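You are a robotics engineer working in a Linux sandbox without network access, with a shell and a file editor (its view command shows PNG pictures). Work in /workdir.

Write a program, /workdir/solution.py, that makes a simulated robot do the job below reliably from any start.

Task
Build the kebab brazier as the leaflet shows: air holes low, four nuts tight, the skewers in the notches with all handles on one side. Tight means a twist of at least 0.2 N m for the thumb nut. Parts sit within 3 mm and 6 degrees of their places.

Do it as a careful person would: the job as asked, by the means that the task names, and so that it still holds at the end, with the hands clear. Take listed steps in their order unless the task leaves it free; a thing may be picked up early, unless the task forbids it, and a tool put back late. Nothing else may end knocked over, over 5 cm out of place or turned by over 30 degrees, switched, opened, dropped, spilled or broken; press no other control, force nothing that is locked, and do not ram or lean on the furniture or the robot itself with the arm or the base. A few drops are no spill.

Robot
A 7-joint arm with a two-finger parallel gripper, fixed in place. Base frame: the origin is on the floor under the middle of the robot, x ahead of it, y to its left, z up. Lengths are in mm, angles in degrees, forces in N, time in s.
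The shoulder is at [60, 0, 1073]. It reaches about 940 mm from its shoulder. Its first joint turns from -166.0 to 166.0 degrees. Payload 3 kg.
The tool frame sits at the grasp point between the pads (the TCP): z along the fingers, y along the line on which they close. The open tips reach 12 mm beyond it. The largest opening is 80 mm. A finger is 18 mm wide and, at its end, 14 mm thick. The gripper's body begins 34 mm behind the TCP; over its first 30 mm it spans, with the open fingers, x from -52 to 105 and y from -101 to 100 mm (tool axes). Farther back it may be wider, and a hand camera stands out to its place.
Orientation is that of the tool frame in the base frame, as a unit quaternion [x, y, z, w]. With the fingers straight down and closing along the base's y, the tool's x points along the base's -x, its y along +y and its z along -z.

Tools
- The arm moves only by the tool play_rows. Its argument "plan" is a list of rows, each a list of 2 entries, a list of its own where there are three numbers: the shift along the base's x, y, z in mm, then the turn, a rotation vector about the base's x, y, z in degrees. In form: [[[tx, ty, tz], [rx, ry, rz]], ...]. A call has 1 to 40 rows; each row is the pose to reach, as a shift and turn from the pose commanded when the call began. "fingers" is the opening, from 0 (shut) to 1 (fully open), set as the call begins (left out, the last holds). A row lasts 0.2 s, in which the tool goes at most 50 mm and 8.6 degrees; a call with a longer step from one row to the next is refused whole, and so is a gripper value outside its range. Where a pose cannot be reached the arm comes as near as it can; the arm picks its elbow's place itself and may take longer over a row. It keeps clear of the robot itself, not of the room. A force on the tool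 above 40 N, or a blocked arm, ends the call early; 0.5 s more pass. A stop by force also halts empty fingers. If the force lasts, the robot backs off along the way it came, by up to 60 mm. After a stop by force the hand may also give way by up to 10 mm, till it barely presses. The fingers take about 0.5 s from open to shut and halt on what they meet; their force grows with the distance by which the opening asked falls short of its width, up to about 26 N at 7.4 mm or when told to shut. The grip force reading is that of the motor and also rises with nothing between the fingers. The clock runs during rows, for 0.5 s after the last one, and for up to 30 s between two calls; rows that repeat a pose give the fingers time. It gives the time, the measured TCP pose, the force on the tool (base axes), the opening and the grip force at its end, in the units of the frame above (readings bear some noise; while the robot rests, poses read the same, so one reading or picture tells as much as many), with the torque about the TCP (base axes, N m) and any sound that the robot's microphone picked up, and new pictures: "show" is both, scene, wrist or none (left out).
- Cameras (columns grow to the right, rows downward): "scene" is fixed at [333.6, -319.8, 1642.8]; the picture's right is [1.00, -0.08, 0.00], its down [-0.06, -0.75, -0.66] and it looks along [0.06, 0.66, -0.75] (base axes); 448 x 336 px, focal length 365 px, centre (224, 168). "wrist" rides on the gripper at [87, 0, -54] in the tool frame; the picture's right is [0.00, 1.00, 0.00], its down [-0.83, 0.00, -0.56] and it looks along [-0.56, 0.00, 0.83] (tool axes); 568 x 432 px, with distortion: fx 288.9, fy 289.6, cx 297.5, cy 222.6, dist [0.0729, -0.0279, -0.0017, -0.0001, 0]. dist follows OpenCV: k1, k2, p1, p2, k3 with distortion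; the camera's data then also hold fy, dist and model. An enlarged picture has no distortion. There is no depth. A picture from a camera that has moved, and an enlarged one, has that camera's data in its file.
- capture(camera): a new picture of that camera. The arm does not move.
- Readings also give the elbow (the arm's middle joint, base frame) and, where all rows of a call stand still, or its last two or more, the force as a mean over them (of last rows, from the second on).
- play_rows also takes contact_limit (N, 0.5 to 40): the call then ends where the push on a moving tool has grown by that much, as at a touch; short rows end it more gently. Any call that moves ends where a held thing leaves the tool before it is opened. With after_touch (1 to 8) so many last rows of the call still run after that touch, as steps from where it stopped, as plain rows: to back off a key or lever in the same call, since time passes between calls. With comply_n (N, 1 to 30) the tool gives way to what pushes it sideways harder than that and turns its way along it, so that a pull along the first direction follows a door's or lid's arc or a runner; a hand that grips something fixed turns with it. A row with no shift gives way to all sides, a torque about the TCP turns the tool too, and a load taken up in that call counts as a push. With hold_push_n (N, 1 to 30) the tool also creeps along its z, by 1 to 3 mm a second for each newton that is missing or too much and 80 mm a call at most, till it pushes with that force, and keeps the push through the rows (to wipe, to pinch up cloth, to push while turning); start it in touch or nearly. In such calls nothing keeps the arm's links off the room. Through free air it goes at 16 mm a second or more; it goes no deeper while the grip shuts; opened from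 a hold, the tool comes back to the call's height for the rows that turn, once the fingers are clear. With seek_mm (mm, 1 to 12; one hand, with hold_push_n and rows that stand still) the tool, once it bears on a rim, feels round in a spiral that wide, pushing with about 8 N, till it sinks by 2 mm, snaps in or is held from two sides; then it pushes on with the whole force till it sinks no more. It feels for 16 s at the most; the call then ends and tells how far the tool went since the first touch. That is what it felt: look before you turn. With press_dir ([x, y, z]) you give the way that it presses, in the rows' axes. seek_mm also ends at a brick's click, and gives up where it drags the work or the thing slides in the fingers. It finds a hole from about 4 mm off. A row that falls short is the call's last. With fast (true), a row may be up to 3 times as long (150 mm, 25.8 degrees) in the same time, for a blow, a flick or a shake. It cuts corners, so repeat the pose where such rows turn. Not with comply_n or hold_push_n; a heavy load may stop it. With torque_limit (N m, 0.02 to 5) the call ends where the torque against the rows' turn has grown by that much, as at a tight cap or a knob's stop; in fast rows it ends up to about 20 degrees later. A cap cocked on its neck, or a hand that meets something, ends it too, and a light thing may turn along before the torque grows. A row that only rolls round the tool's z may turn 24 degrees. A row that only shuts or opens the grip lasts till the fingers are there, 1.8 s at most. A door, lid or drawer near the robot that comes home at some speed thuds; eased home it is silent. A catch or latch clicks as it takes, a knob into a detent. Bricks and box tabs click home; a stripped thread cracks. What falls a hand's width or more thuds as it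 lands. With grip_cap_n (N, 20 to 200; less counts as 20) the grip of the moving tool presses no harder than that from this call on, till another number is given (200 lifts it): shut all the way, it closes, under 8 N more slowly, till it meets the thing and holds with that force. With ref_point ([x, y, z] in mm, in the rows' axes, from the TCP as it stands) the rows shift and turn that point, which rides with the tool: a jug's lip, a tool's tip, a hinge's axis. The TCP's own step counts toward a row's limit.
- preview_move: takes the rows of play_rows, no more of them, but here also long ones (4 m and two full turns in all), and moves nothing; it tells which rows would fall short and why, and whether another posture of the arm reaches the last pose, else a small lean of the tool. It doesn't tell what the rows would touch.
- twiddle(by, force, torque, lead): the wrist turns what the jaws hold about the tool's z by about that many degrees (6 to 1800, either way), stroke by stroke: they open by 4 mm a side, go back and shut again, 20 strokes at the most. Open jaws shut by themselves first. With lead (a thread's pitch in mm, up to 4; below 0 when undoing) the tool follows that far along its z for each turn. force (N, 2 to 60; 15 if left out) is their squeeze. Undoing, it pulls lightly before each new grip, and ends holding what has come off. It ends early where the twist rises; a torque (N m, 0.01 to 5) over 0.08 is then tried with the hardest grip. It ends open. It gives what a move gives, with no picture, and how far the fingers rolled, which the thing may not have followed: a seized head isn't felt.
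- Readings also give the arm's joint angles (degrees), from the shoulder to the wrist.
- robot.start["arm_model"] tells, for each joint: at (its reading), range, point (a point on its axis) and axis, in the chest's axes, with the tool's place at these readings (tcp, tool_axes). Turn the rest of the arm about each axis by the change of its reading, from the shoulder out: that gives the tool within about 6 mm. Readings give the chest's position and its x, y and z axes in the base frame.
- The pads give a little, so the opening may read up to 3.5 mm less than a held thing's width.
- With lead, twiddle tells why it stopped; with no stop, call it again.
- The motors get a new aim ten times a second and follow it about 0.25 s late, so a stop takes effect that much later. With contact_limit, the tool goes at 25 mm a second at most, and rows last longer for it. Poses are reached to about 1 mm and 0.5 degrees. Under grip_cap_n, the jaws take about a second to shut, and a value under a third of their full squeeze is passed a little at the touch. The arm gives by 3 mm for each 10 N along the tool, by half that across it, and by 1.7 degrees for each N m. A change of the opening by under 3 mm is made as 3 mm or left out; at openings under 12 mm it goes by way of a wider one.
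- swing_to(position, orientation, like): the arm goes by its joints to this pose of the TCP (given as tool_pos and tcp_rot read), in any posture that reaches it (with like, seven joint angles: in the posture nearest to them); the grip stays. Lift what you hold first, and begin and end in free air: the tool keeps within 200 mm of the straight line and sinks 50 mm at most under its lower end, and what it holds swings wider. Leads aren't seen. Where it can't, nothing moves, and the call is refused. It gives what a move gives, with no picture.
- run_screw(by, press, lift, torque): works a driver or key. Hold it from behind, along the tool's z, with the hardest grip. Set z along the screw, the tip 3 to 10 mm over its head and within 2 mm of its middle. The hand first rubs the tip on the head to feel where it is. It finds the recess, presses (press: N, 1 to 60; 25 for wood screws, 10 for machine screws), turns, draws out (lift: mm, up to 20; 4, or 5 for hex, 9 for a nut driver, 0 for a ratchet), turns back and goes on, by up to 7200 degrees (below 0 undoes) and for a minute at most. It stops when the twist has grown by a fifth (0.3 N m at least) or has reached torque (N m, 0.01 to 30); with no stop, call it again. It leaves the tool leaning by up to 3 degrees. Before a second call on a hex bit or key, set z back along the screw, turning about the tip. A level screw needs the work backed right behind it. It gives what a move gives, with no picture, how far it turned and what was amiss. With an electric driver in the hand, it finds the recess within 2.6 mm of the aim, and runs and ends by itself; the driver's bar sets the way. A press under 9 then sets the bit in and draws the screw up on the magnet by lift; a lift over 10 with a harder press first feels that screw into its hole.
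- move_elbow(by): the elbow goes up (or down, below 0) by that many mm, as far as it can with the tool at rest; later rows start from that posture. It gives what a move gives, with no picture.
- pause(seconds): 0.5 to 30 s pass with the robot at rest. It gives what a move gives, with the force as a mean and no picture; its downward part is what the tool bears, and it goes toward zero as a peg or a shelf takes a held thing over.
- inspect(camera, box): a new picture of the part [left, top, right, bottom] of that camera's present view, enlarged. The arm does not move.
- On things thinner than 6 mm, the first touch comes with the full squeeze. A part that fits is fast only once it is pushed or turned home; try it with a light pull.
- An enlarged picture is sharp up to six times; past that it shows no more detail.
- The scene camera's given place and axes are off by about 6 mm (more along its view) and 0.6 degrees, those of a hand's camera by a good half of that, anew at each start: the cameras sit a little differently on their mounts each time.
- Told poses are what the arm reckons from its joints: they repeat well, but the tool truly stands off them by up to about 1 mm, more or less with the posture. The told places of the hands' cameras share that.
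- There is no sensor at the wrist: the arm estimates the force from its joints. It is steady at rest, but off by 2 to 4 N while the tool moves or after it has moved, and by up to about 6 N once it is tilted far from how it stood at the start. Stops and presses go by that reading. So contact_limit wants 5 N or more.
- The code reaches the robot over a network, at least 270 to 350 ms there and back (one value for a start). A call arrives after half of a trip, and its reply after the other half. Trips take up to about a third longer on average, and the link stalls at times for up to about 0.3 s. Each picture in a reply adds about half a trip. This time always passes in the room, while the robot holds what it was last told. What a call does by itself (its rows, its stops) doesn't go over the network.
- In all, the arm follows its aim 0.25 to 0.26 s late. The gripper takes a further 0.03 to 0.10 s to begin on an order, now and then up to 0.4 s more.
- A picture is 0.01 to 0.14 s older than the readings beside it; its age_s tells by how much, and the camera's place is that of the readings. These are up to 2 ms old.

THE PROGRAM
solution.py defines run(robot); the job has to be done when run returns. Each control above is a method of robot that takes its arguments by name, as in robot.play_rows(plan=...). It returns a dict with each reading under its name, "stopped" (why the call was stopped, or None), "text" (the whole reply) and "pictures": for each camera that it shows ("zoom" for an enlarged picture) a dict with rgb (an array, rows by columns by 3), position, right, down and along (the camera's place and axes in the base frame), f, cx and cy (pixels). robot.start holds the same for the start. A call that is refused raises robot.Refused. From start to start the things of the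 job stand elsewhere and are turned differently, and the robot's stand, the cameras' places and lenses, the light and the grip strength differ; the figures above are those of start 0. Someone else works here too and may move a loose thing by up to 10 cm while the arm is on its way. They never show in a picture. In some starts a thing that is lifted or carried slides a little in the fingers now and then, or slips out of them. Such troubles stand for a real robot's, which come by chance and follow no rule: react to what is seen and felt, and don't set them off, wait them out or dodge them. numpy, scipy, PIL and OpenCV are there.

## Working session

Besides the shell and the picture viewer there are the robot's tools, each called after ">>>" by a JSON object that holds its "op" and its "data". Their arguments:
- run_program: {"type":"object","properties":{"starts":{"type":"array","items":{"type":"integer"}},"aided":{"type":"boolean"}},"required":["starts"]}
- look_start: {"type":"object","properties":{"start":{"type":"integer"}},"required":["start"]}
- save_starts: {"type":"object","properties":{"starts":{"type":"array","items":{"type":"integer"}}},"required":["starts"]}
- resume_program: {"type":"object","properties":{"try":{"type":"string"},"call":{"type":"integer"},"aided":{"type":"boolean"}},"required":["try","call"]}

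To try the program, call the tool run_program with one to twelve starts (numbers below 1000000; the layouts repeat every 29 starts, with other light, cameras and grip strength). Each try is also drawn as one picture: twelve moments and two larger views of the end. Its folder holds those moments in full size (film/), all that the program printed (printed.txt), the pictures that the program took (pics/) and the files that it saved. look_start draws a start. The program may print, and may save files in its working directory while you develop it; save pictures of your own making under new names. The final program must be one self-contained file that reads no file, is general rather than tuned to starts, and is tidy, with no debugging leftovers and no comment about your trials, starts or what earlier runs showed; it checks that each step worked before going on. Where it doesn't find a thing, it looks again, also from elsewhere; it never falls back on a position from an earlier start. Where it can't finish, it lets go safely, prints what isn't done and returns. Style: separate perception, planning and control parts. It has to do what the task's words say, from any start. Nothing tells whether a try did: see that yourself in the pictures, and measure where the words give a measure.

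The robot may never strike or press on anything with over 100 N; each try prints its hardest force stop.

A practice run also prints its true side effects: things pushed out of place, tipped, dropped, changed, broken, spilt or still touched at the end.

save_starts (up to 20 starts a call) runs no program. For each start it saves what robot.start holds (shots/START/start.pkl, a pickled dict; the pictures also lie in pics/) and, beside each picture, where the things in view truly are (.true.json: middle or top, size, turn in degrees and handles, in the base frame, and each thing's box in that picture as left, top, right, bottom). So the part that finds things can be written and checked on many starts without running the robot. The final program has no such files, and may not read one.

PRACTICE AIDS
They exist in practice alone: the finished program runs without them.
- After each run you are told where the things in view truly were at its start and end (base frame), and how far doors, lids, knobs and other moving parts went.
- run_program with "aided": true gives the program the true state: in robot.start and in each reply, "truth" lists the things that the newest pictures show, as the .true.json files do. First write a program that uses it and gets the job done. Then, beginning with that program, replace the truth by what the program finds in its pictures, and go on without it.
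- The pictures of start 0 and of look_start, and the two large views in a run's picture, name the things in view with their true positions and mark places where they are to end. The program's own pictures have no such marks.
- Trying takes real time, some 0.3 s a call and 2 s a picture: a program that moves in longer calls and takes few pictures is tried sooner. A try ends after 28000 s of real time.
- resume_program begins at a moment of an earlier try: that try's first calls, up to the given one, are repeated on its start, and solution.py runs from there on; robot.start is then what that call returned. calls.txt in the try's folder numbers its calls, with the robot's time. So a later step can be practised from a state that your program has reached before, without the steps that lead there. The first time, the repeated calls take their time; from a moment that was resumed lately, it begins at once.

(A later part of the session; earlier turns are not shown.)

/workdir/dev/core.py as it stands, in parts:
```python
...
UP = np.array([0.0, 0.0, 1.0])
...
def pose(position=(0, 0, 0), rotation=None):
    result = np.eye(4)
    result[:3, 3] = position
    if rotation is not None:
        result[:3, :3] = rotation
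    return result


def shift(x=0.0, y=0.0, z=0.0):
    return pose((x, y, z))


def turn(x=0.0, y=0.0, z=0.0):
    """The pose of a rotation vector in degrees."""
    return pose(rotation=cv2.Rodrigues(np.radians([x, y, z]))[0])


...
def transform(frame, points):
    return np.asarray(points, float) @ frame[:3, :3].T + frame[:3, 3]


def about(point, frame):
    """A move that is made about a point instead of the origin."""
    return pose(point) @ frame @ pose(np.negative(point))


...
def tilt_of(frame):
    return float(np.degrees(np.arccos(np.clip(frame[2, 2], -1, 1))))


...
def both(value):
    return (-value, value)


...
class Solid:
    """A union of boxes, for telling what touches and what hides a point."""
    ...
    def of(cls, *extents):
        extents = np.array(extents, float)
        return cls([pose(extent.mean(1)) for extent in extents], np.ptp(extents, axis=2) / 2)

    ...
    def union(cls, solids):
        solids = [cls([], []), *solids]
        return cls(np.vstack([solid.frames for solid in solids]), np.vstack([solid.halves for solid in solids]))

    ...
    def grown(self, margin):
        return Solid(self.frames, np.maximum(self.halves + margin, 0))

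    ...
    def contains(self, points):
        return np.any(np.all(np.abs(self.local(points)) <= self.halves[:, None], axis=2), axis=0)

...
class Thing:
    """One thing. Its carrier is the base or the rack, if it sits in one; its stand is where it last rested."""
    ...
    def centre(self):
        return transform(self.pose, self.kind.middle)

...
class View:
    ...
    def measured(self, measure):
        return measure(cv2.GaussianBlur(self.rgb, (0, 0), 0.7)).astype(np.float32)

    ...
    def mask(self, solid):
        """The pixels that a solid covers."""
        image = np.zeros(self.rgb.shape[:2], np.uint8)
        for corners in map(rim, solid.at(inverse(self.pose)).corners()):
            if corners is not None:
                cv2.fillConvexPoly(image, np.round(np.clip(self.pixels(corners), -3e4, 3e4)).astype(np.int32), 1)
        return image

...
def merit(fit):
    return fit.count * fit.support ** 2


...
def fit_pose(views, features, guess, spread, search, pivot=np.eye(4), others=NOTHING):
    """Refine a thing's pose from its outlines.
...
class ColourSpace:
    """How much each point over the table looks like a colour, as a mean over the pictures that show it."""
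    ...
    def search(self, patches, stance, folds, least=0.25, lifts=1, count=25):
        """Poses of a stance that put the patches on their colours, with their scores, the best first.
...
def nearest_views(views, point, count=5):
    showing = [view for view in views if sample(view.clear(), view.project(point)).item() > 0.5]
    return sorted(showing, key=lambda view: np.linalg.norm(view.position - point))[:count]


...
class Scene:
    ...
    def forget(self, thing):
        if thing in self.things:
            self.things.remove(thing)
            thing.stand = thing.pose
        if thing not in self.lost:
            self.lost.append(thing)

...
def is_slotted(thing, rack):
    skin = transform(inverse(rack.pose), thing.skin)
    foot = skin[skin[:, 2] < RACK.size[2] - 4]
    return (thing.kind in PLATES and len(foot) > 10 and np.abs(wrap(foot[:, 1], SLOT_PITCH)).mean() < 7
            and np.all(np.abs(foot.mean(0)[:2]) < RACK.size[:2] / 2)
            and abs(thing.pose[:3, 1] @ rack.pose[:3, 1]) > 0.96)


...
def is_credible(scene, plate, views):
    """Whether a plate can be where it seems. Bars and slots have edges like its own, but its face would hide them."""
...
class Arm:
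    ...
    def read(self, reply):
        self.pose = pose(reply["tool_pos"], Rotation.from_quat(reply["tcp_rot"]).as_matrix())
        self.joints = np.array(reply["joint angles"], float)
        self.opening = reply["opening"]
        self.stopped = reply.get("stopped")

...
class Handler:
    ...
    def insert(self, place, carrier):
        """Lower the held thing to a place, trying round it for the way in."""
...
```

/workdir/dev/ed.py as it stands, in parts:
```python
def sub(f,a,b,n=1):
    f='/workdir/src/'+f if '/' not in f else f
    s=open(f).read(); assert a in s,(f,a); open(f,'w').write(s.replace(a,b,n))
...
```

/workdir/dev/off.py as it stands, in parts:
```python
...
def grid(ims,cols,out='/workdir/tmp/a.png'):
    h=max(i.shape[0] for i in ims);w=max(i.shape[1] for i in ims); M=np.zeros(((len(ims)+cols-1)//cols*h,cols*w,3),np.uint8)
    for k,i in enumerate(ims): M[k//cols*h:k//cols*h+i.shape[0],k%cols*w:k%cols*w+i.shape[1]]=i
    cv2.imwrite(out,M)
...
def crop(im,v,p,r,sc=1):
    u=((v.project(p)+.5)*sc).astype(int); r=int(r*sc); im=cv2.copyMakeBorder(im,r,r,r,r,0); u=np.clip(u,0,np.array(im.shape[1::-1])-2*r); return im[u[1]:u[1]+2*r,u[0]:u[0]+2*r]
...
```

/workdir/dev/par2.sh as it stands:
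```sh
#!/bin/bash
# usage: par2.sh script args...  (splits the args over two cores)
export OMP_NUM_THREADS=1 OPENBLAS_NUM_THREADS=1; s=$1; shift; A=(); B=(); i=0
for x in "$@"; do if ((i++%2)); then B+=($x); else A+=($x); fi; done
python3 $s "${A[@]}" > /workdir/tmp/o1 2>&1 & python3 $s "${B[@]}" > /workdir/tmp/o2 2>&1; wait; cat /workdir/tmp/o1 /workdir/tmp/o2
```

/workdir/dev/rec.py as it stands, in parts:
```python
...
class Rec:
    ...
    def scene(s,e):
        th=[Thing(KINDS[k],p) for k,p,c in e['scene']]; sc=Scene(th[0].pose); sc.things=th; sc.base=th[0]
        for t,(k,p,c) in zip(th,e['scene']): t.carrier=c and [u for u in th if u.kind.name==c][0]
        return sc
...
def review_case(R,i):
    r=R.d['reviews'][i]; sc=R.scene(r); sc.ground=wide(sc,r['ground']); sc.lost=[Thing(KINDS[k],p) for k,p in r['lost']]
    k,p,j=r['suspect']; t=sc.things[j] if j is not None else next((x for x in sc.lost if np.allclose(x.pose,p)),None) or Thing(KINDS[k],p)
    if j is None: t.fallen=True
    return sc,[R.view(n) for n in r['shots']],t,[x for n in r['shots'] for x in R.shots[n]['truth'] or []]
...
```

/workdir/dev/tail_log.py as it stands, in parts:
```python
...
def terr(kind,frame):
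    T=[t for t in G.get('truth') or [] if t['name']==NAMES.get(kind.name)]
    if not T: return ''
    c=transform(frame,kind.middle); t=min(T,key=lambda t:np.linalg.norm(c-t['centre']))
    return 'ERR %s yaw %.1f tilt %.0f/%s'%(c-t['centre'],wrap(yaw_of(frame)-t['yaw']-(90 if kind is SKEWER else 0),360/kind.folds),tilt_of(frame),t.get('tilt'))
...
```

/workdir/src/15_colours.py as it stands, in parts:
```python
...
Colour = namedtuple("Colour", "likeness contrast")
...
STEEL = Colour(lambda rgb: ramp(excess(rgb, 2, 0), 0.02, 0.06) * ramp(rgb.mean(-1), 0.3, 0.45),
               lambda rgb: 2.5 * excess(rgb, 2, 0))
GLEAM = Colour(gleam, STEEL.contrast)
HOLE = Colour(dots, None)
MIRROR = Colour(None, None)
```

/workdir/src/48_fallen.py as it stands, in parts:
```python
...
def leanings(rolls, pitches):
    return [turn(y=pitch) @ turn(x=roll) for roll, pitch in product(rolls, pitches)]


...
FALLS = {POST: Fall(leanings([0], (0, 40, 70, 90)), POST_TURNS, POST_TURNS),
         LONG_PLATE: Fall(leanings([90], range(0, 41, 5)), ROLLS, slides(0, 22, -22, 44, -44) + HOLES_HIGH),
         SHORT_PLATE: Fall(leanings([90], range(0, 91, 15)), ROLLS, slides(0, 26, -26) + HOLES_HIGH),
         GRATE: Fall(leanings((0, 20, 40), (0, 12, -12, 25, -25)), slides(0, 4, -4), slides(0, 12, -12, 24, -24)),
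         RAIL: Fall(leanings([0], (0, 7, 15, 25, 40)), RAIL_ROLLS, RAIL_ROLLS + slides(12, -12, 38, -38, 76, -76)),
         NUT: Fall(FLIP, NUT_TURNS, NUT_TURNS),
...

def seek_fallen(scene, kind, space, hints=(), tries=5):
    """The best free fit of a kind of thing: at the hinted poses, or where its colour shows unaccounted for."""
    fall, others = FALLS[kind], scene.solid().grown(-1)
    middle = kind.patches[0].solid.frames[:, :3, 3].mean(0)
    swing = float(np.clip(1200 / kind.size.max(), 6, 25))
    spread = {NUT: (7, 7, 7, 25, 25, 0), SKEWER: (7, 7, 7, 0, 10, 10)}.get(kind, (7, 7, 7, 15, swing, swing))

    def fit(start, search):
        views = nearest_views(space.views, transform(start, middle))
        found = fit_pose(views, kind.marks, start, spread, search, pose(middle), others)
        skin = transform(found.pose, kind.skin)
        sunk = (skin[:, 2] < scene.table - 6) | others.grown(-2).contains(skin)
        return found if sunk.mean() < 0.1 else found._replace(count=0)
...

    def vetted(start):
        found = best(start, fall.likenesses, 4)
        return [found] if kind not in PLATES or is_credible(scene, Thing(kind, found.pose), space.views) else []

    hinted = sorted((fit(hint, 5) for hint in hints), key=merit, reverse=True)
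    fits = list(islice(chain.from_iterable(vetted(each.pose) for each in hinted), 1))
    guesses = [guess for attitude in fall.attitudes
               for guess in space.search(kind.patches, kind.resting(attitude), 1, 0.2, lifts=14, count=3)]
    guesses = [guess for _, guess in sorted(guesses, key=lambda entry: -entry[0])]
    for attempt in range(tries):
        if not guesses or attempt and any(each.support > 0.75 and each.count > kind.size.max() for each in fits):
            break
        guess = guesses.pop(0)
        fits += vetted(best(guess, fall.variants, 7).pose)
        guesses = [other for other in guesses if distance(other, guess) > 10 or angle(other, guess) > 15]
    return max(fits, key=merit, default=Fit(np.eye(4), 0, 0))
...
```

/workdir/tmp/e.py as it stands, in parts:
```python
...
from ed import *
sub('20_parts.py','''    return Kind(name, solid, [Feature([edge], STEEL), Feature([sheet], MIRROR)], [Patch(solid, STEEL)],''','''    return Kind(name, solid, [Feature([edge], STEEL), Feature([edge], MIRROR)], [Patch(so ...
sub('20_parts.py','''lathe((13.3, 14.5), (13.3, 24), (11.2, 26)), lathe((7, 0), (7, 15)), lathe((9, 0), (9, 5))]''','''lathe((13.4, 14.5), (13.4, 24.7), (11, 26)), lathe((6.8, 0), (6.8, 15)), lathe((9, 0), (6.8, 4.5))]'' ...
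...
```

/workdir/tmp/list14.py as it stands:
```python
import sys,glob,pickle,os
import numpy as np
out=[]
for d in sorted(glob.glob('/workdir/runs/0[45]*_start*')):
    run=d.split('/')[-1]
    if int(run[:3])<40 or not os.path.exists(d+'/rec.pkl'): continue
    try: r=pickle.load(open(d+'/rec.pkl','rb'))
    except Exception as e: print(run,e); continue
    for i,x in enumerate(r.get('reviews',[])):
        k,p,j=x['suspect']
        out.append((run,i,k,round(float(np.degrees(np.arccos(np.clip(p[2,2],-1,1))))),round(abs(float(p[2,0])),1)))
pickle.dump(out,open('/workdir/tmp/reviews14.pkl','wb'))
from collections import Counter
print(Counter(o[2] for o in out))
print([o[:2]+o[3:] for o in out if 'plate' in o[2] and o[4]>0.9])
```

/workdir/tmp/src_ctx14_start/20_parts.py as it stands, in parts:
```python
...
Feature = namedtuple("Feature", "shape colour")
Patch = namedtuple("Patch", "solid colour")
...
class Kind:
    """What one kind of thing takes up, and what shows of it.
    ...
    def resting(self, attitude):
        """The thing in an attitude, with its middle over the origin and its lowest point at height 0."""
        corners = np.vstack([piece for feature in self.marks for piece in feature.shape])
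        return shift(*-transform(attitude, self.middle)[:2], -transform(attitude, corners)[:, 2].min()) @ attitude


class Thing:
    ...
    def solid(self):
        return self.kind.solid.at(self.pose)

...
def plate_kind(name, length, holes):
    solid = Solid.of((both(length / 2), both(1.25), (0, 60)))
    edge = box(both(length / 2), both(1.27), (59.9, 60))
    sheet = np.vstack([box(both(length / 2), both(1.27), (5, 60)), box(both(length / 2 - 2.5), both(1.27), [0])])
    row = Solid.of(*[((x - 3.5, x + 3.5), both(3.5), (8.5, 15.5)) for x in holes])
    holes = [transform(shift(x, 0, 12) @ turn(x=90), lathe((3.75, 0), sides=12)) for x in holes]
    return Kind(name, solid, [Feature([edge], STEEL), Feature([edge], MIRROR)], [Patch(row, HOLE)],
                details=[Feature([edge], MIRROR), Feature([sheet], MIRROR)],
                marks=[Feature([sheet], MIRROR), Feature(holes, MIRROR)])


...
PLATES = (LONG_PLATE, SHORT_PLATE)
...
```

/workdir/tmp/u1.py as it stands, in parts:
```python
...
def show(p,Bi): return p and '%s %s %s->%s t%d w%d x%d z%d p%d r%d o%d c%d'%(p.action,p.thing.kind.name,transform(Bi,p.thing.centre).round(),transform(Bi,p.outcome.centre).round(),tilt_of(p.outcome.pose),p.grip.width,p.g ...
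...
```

```bash
cd /workdir; python3 - <<'E'
import glob,re,collections
n=0; C=collections.Counter(); T=[]
for d in sorted(glob.glob('runs/03[7-9]_*')+glob.glob('runs/04[0129]_*')+glob.glob('runs/05[12]_*')):
    try: L=open(d+'/out.txt').read().split('\n')
    except: continue
    if any('DROP' in l for l in L): continue
    n+=1; g=0
    for i,l in enumerate(L):
        if 'grasped' in l: g=int(l.split()[0])
        m=re.search(r'SETBACK #\d+ the (.*) slipped out \[array\((.*?)\)',l)
        if m:
            C[m.group(1)]+=1; T.append(int(l.split()[0])-g)
            if 'plate' in m.group(1):
                f=next((x for x in L[i:] if 'FOUND' in x or 'LOST' in x),'')
                print(d[5:],m.group(1),T[-1],re.sub(r'\s+','',m.group(2)),re.sub(r'ERR.*tilt','',f[13:])[:70])
print(n,C,sorted(collections.Counter(T).items()))
E
```

```text
037_start38 short plate 2 [-393.,37.,57.] short plate [-392.   31.   35.] tilt 0 None  0/7
039_start76 long plate 1 [-322.,76.,58.] long plate [-320.   83.   35.] tilt 0 None  0/5
040_start71 short plate 2 [-205.,14.,56.] short plate [-206.   16.   35.] tilt 7 rack  7/7
040_start71 short plate 103 [-206.,11.,65.] short plate [-207.   40.   24.] tilt 92 None  92/90
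042_start97 long plate 3 [-328.,85.,100.] long plate [-325.   82.   35.] tilt 6 rack  6/7
049_start132 short plate 1 [-385.,33.,57.] short plate [-385.   30.   35.] tilt 6 rack  6/7
049_start157 short plate 3 [-353.,25.,77.] short plate [-346.   24.   35.] tilt 0 rack  0/0
051_start182 short plate 2 [-226.,6.,57.] short plate [-226.    6.   35.] tilt 0 rack  0/0
052_start206 long plate 3 [-319.,133.,85.] long plate [-310.  138.   35.] tilt 4 rack  4/7
052_start206 short plate 1 [-395.,61.,56.] short plate [-394.   60.   35.] tilt 5 rack  5/5
052_start206 short plate 1 [-394.,60.,57.] short plate [-394.   61.   35.] tilt 3 rack  3/3
052_start207 long plate 5 [-198.,98.,157.] long plate [-181.  114.   18.] tilt 77 None  77/79
75 Counter({'post': 20, 'nut': 19, 'rail': 11, 'short plate': 8, 'skewer': 6, 'long plate': 4, 'grate': 4}) [(1, 10), (2, 14), (3, 7), (4, 5), (5, 16), (6, 10), (7, 3), (8, 1), (9, 3), (10, 1), (12, 1), (103, 1)]
```

```bash
cd /workdir; python3 tmp/list14.py >/dev/null; cat > tmp/e19.py <<'E'
import sys; sys.path.insert(0,'/workdir/dev')
from rec import *
np.set_printoptions(suppress=True,precision=0)
ims=[]
for run in ('053_start233','053_start238','053_start239'):
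    R=Rec(run)
    for i,r in enumerate(R.d['reviews'][:4]):
        if 'plate' not in r['suspect'][0]: continue
        sc,views,t,truth=review_case(R,i)
        print(run,i,t.kind.name,t.centre,sorted({(*x['centre'],x.get('tilt'),x['yaw']) for x in truth if x['name']==t.kind.name}))
        ims+=[cv2.resize(show(v,1,170),None,fx=0.62,fy=0.62,interpolation=cv2.INTER_AREA) for v in views[:4]]
        break
grid(ims,4)
E
python3 tmp/e19.py
```

```text
053_start233 3 long plate [458. 566. 898.] [(441.0, 618.0, 789.0, 15, -37.0), (518.0, 378.0, 788.0, 0, -45.0)]
053_start238 0 long plate [480. 504. 866.] [(443.0, 677.0, 775.0, 0, -45.0), (455.0, 557.0, 793.0, 1, -44.0)]
053_start239 1 short plate [501. 483. 873.] [(300.0, 729.0, 775.0, 0, -55.0), (467.0, 518.0, 788.0, 0, -87.0)]
```

View /workdir/tmp/a.png

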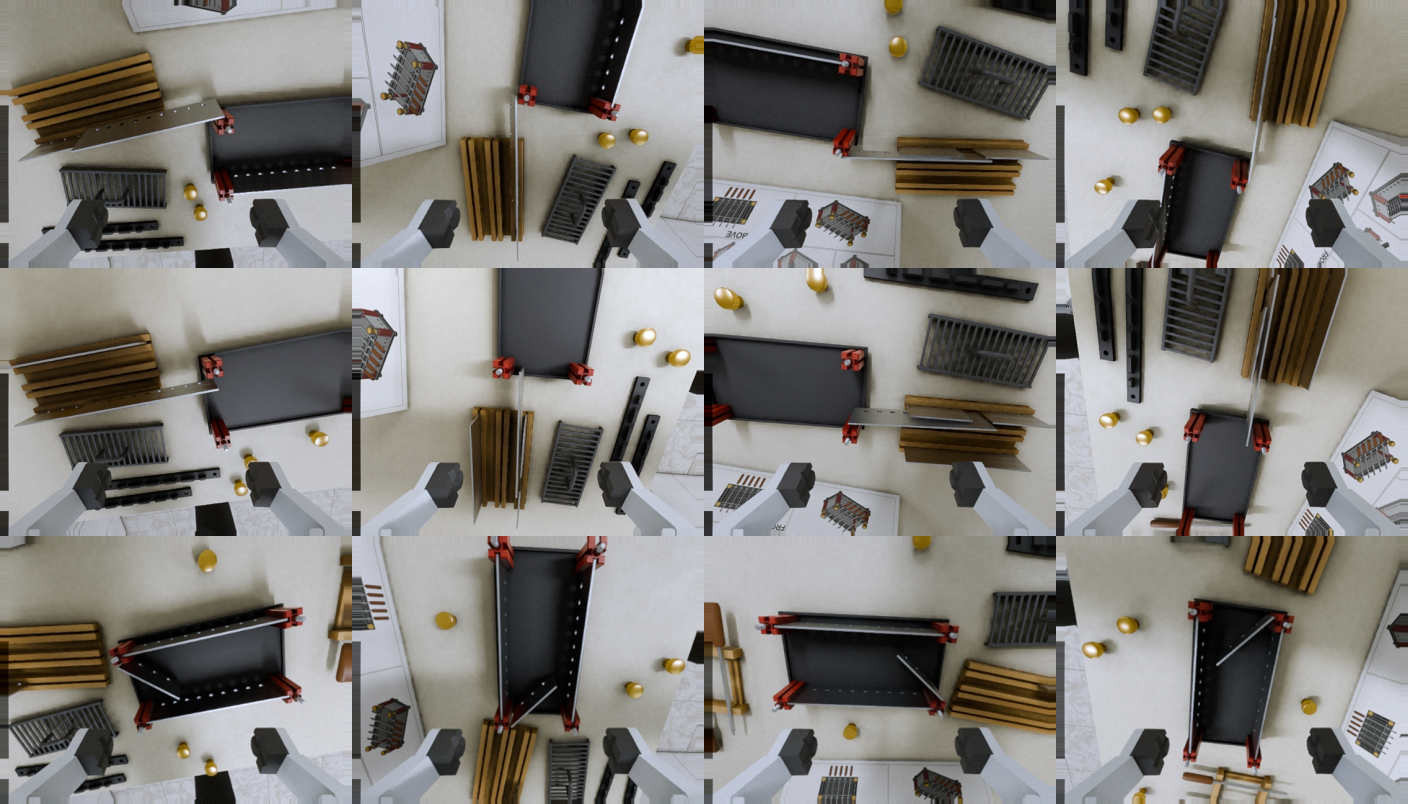

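```bash
cd /workdir; python3 - <<'E'
import sys; sys.path.insert(0,'dev')
from ed import *
sub('15_colours.py','''HOLE = Colour(dots, None)
''','''RIDGE = Colour(gleam, None)
HOLE = Colour(dots, None)
''')
sub('20_parts.py','''    return Kind(name, solid, [Feature([edge], STEEL), Feature([edge], MIRROR)], [Patch(row, HOLE)],
''','''    top = Solid.of((both(length / 2), both(1.5), (59.5, 60.5)))
    return Kind(name, solid, [Feature([edge], STEEL), Feature([edge], MIRROR)], [Patch(row, HOLE), Patch(top, RIDGE)],
''')
sub('48_fallen.py','''def seek_fallen(''','''def upright_guesses(kind, space, count=3):
    """Poses of a plate that has come down upright, from the gleam of its top edge."""
    guesses = [guess for attitude in leanings([0], range(0, 25, 4))
               for guess in space.search(kind.patches[1:], kind.resting(attitude), 1, 0.2, lifts=8, count=count)]
    return [guess @ about(kind.size * UP, shift(along) @ turn(x=lean))
            for _, guess in sorted(guesses, key=lambda entry: -entry[0])[:count]
            for along, lean in product((0, -10, 10), (0, -12, 12))]


def seek_fallen(''')
sub('48_fallen.py','''    fall, others = FALLS[kind], scene.solid().grown(-1)
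    middle = kind.patches[0].solid.frames[:, :3, 3].mean(0)
''','''    fall, others, patches = FALLS[kind], scene.solid().grown(-1), kind.patches
    if kind in PLATES:
        hints, patches = [*hints, *upright_guesses(kind, space)], patches[:1]
    middle = patches[0].solid.frames[:, :3, 3].mean(0)
''')
sub('48_fallen.py','''space.search(kind.patches, kind.resting(attitude), 1, 0.2, lifts=14, count=3)]''','''space.search(patches, kind.resting(attitude), 1, 0.2, lifts=14, count=3)]''')
E
grep -n "\.patches\|\.colours" src/*.py | cut -c1-150; python3 dev/build.py dev/tail_log.py; dev/par2.sh tmp/r2.py 053_start233:3 053_start238:0 053_start239:1 044_start124:0 040_start71:23 052_start207:0 | cut -c1-230
```

```text
src/20_parts.py:29:        self.patches = patches
src/20_parts.py:30:        self.colours = [patch.colour for patch in patches]
src/35_search.py:54:                                if thing.kind is LEAFLET or colour in thing.kind.colours)
src/45_scene.py:46:        found += space.search(BASE.patches, np.eye(4), BASE.folds, least=0.5)[:1]
src/45_scene.py:154:                   for guess in space.search(kind.patches, stance, kind.folds, 0.25 * strictness)]
src/45_scene.py:166:        points = transform(frame, kind.patches[0].solid.skin(10.0))
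src/45_scene.py:167:        alike = [thing for thing in self.things if set(thing.kind.colours) & set(kind.colours)]
src/45_scene.py:182:        middle = pose(kind.patches[0].solid.frames[:, :3, 3].mean(0))
src/45_scene.py:213:            bed = [Feature(kind.patches[0].solid.corners(), IRON)]
src/48_fallen.py:56:               for guess in space.search(kind.patches[1:], kind.resting(attitude), 1, 0.2, lifts=8, count=count)]
src/48_fallen.py:64:    fall, others, patches = FALLS[kind], scene.solid().grown(-1), kind.patches
src/48_fallen.py:205:                   for _, guess in space.search(kind.patches[:1], np.eye(4), kind.folds, count=3)]
built 2960 lines
053_start233 3 long plate 24s lost ['long plate']
053_start239 1 short plate 12s lost ['short plate']
040_start71 23 long plate 36s lost [] | rack None t0 1.8130355043674604 | short plate rack t0 [ 0.7 -1.1 -0.4  0.1] | long plate rack t90 [ 0.1 -1.  -0.2  0.2] | short plate None t80 [-118.1 -160.   -28.3   -3. ]
053_start238 0 long plate 25s lost ['long plate']
044_start124 0 long plate 34s lost ['short plate', 'short plate'] | long plate None t12 [-2.8  1.4 -1.4  0. ]
052_start207 0 long plate 10s lost [] | long plate None t77 [ 0.4 -0.6  0.5  0. ]
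```

```bash
cd /workdir; cat > tmp/e20.py <<'E'
import sys; sys.path.insert(0,'/workdir/dev')
from rec import *
import core
np.set_printoptions(suppress=True,precision=1)
for a in sys.argv[1:]:
    run,i=a.split(':'); R=Rec(run); sc,views,t,truth=review_case(R,int(i)); kind=t.kind; sc.forget(t)
    space=ColourSpace(views,np.r_[t.centre[:2],sc.table],330,140,known=sc.things,quorum=2.5)
    G=sorted([g for att in leanings([0],range(0,25,4)) for g in space.search(kind.patches[1:],kind.resting(att),1,0.2,lifts=8,count=3)],key=lambda e:-e[0])
    print(a,[(round(s,2),round(tilt_of(g)),terr(kind,g,truth).round().tolist()) for s,g in G[:4]])
    others=sc.solid().grown(-1); middle=kind.patches[0].solid.frames[:,:3,3].mean(0); swing=float(np.clip(1200/kind.size.max(),6,25)); out=[]
    for h in upright_guesses(kind,space):
        f=fit_pose(nearest_views(views,transform(h,middle)),kind.marks,h,(7,7,7,15,swing,swing),5,pose(middle),others)
        skin=transform(f.pose,kind.skin); sunk=((skin[:,2]<sc.table-6)|others.grown(-2).contains(skin)).mean()
        out.append((merit(f),f[1:],round(sunk,2),terr(kind,f.pose,truth).round().tolist(),round(tilt_of(f.pose)),f))
    for o in sorted(out,key=lambda o:-o[0])[:3]:
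        p=Thing(kind,o[-1].pose); print('   ',*o[1:-1],is_slotted(p,sc.rack),is_credible(sc,p,views))
E
dev/par2.sh tmp/e20.py 053_start233:3 053_start238:0 053_start239:1 044_start124:0
```

```text
053_start233:3 [(0.4, 4, [-35.0, 53.0, -11.0, -0.0]), (0.38, 0, [-24.0, 45.0, -11.0, -1.0]), (0.37, 0, [-14.0, 69.0, -19.0, 1.0]), (0.37, 0, [-19.0, 60.0, -3.0, -1.0])]
    (187, 324) 0.0 [-19.0, 66.0, -21.0, 0.0] 6 True False
    (184, 333) 0.0 [-12.0, 61.0, -21.0, 0.0] 6 True False
    (163, 304) 0.14 [-50.0, 54.0, -15.0, 1.0] 13 False False
053_start239:1 [(0.74, 0, [-1.0, 9.0, -2.0, 2.0]), (0.73, 4, [-1.0, 3.0, 1.0, -1.0]), (0.69, 8, [1.0, -16.0, -4.0, 0.0]), (0.69, 0, [98.0, -54.0, 11.0, -2.0])]
    (176, 196) 0.08 [-0.0, -0.0, -4.0, -0.0] 3 False False
    (164, 209) 0.04 [6.0, 2.0, -2.0, 0.0] 11 False False
    (187, 275) 0.0 [-0.0, 10.0, 1.0, -0.0] 0 False False
053_start238:0 [(0.52, 0, [4.0, -5.0, 1.0, 1.0]), (0.49, 4, [-12.0, 14.0, -8.0, -1.0]), (0.47, 4, [-5.0, 4.0, 0.0, -1.0]), (0.45, 20, [-9.0, 5.0, 11.0, -2.0])]
    (371, 524) 0.0 [0.0, 0.0, -2.0, 0.0] 2 False False
    (370, 526) 0.0 [0.0, -0.0, -2.0, 0.0] 1 False False
    (378, 576) 0.0 [6.0, 0.0, -4.0, 1.0] 6 False False
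044_start124:0 [(0.48, 0, [15.0, -23.0, 2.0, -0.0]), (0.45, 0, [17.0, -25.0, -6.0, 1.0]), (0.45, 4, [19.0, -27.0, 2.0, -0.0]), (0.45, 8, [0.0, -11.0, -7.0, 1.0])]
    (343, 535) 0.0 [17.0, -13.0, -1.0, 0.0] 12 False True
    (339, 561) 0.0 [13.0, -10.0, -1.0, -0.0] 12 False True
    (326, 549) 0.0 [18.0, -15.0, -1.0, -0.0] 12 False True
```

```bash
cd /workdir; cat > tmp/e21.py <<'E'
import sys; sys.path.insert(0,'/workdir/dev')
from rec import *
ims=[]
for a in ('053_start233:3','044_start124:0'):
    run,i=a.split(':'); R=Rec(run); sc,views,t,truth=review_case(R,int(i)); kind=t.kind; sc.forget(t)
    known=Solid.union(x.solid.grown(2) for x in sc.things if RIDGE in x.kind.colours)
    for v in views:
        im=show(v,1,110); g=v.measured(gleam); m=v.mask(known)
        im[...,2]=np.maximum(im[...,2],g*255); im[...,0]=np.maximum(im[...,0],m*160)
        ims.append(crop(im,v,np.array([441,610,790.]),150))
grid(ims,4)
E
python3 tmp/e21.py
```

```text
(no output)
```

View /workdir/tmp/a.png

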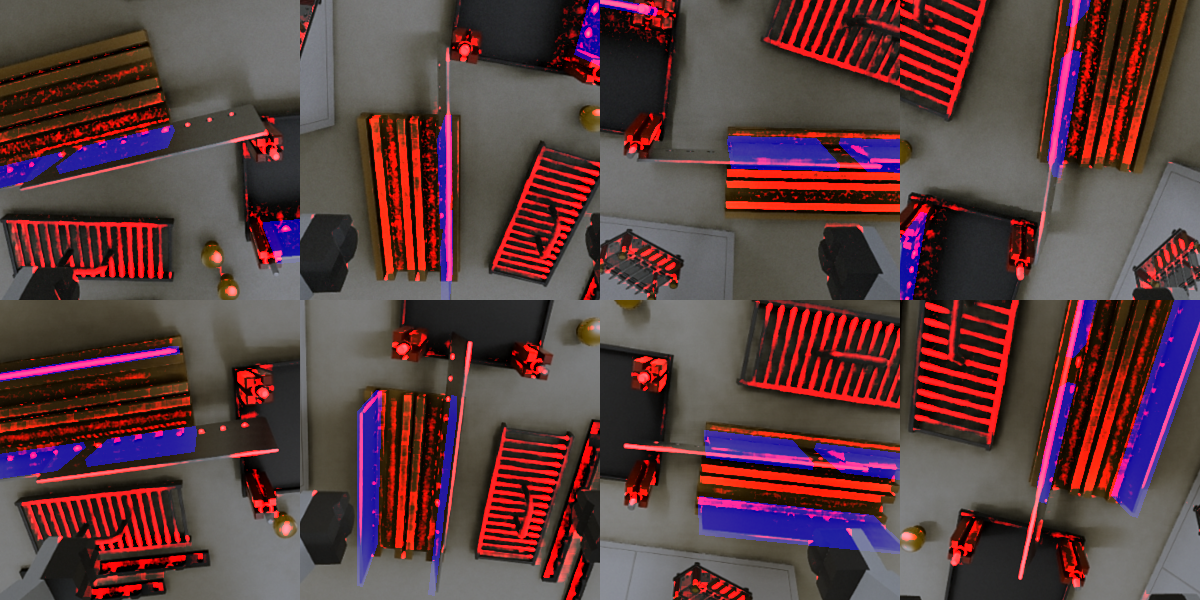

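```bash
cd /workdir && ls && wc -l src/*.py && diff -r tmp/src_ctx14_start src
```

```text
dev
pics
runs
shots
solution.py
src
start0
tmp
    25 src/00_head.py
   191 src/10_geometry.py
    85 src/15_colours.py
   212 src/20_parts.py
   219 src/30_camera.py
    91 src/35_search.py
    74 src/40_calibration.py
   222 src/45_scene.py
   125 src/47_tracking.py
   228 src/48_fallen.py
    83 src/50_kinematics.py
    76 src/55_grips.py
   523 src/60_planner.py
   129 src/70_arm.py
    79 src/75_survey.py
   342 src/80_handler.py
   124 src/90_builder.py
  2828 total
diff -r tmp/src_ctx14_start/15_colours.py src/15_colours.py
31a32,36
> def relief(rgb):
>     """How steeply the colour changes."""
>     return np.linalg.norm(np.gradient(logarithm(rgb), axis=(0, 1)), axis=(0, 3))
> 
> 
77a83
> RIDGE = Colour(gleam, None)
diff -r tmp/src_ctx14_start/20_parts.py src/20_parts.py
100c100,101
<     return Kind(name, solid, [Feature([edge], STEEL), Feature([edge], MIRROR)], [Patch(row, HOLE)],
---
>     top = Solid.of((both(length / 2), both(1.5), (59.5, 60.5)))
>     return Kind(name, solid, [Feature([edge], STEEL), Feature([edge], MIRROR)], [Patch(row, HOLE), Patch(top, RIDGE)],
diff -r tmp/src_ctx14_start/47_tracking.py src/47_tracking.py
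16c16
<     toppled = tilt_of(thing.pose) > 12
---
>     toppled, reach = tilt_of(thing.pose) > 12, search / 2
21a22,23
>         if toppled:
>             steps, reach = [shift(x) @ turn(x=lean) for x in (0, -10, 10) for lean in range(-14, 15, 2)], 16
30c32
<         fits.append(fit_pose(views, features, start, spread, search / 2, pivot, others))
---
>         fits.append(fit_pose(views, features, start, spread, reach, pivot, others))
42a45,54
> 
> 
> def has_slid(rail, view):
>     """Whether, seen from close over a rail, the shaded wall of one of its notches is off its place."""
>     camera = transform(inverse(rail.pose), view.position)[0]
>     wall = np.sign(camera) * (NOTCH_PITCH * np.round((abs(camera) - 50) / NOTCH_PITCH) - 3.5)
>     offsets = np.arange(-27, 28)
>     points = transform(rail.pose, box(wall + offsets, (-1, 0, 1), (8, 10, 12))).reshape(len(offsets), -1, 3)
>     shade = sample(view.cue(darkness), view.project(points)).mean(1)
>     return abs(offsets[8:-8][np.argmax(shade[8:-8] - np.maximum(shade[:-16], shade[16:]))]) > 5
diff -r tmp/src_ctx14_start/48_fallen.py src/48_fallen.py
38a39,61
> def is_credible(scene, plate, views):
>     """Whether a plate can be where it seems. Bars and slots have edges like its own, but its face would hide them."""
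>     views = nearest_views(views, plate.centre)
>     if tilt_of(plate.pose) < 12 and is_slotted(plate, scene.rack):
>         return track_standing(scene, plate, views, 6).support > 0.6
>     face = transform(plate.pose, box(spaced(*both(plate.kind.size[0] / 2 - 6), 2.5), [0], spaced(21, 54, 2.5)))
>     others, reliefs = scene.solid().grown(-1), []
>     for view in views:
>         facing = np.abs(unit(face - view.position) @ plate.pose[:3, 1]) > 0.3
>         pixels = view.project(face[facing & ~others.hides(view.position, face, 2.0)])
>         reliefs += list(sample(view.cue(relief), pixels)[sample(view.clear(), pixels) > 0.99])
>     return np.sum(np.array(reliefs) > 0.08) <= 0.25 * len(reliefs)
> 
> 
> def upright_guesses(kind, space, count=3):
>     """Poses of a plate that has come down upright, from the gleam of its top edge."""
>     guesses = [guess for attitude in leanings([0], range(0, 25, 4))
>                for guess in space.search(kind.patches[1:], kind.resting(attitude), 1, 0.2, lifts=8, count=count)]
>     return [guess @ about(kind.size * UP, shift(along) @ turn(x=lean))
>             for _, guess in sorted(guesses, key=lambda entry: -entry[0])[:count]
>             for along, lean in product((0, -10, 10), (0, -12, 12))]
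> 
> 
41,42c64,67
<     fall, others = FALLS[kind], scene.solid().grown(-1)
<     middle = kind.patches[0].solid.frames[:, :3, 3].mean(0)
---
>     fall, others, patches = FALLS[kind], scene.solid().grown(-1), kind.patches
>     if kind in PLATES:
>         hints, patches = [*hints, *upright_guesses(kind, space)], patches[:1]
>     middle = patches[0].solid.frames[:, :3, 3].mean(0)
56,57c81,86
<     hinted = max((fit(hint, 5) for hint in hints), key=merit, default=None)
<     fits = [best(hinted.pose, fall.likenesses, 4)] if hinted else []
---
>     def vetted(start):
>         found = best(start, fall.likenesses, 4)
>         return [found] if kind not in PLATES or is_credible(scene, Thing(kind, found.pose), space.views) else []
> 
>     hinted = sorted((fit(hint, 5) for hint in hints), key=merit, reverse=True)
>     fits = list(islice(chain.from_iterable(vetted(each.pose) for each in hinted), 1))
59c88
<                for guess in space.search(kind.patches, kind.resting(attitude), 1, 0.2, lifts=14, count=3)]
---
>                for guess in space.search(patches, kind.resting(attitude), 1, 0.2, lifts=14, count=3)]
65c94
<         fits.append(best(best(guess, fall.variants, 7).pose, fall.likenesses, 4))
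---
>         fits += vetted(best(guess, fall.variants, 7).pose)
diff -r tmp/src_ctx14_start/80_handler.py src/80_handler.py
96a97,98
>         if thing.kind is RAIL and not (thing.fallen or thing.failed_grips) and has_slid(thing, self.eye.look()):
>             raise Setback("the rail seems to have been moved", thing)
```

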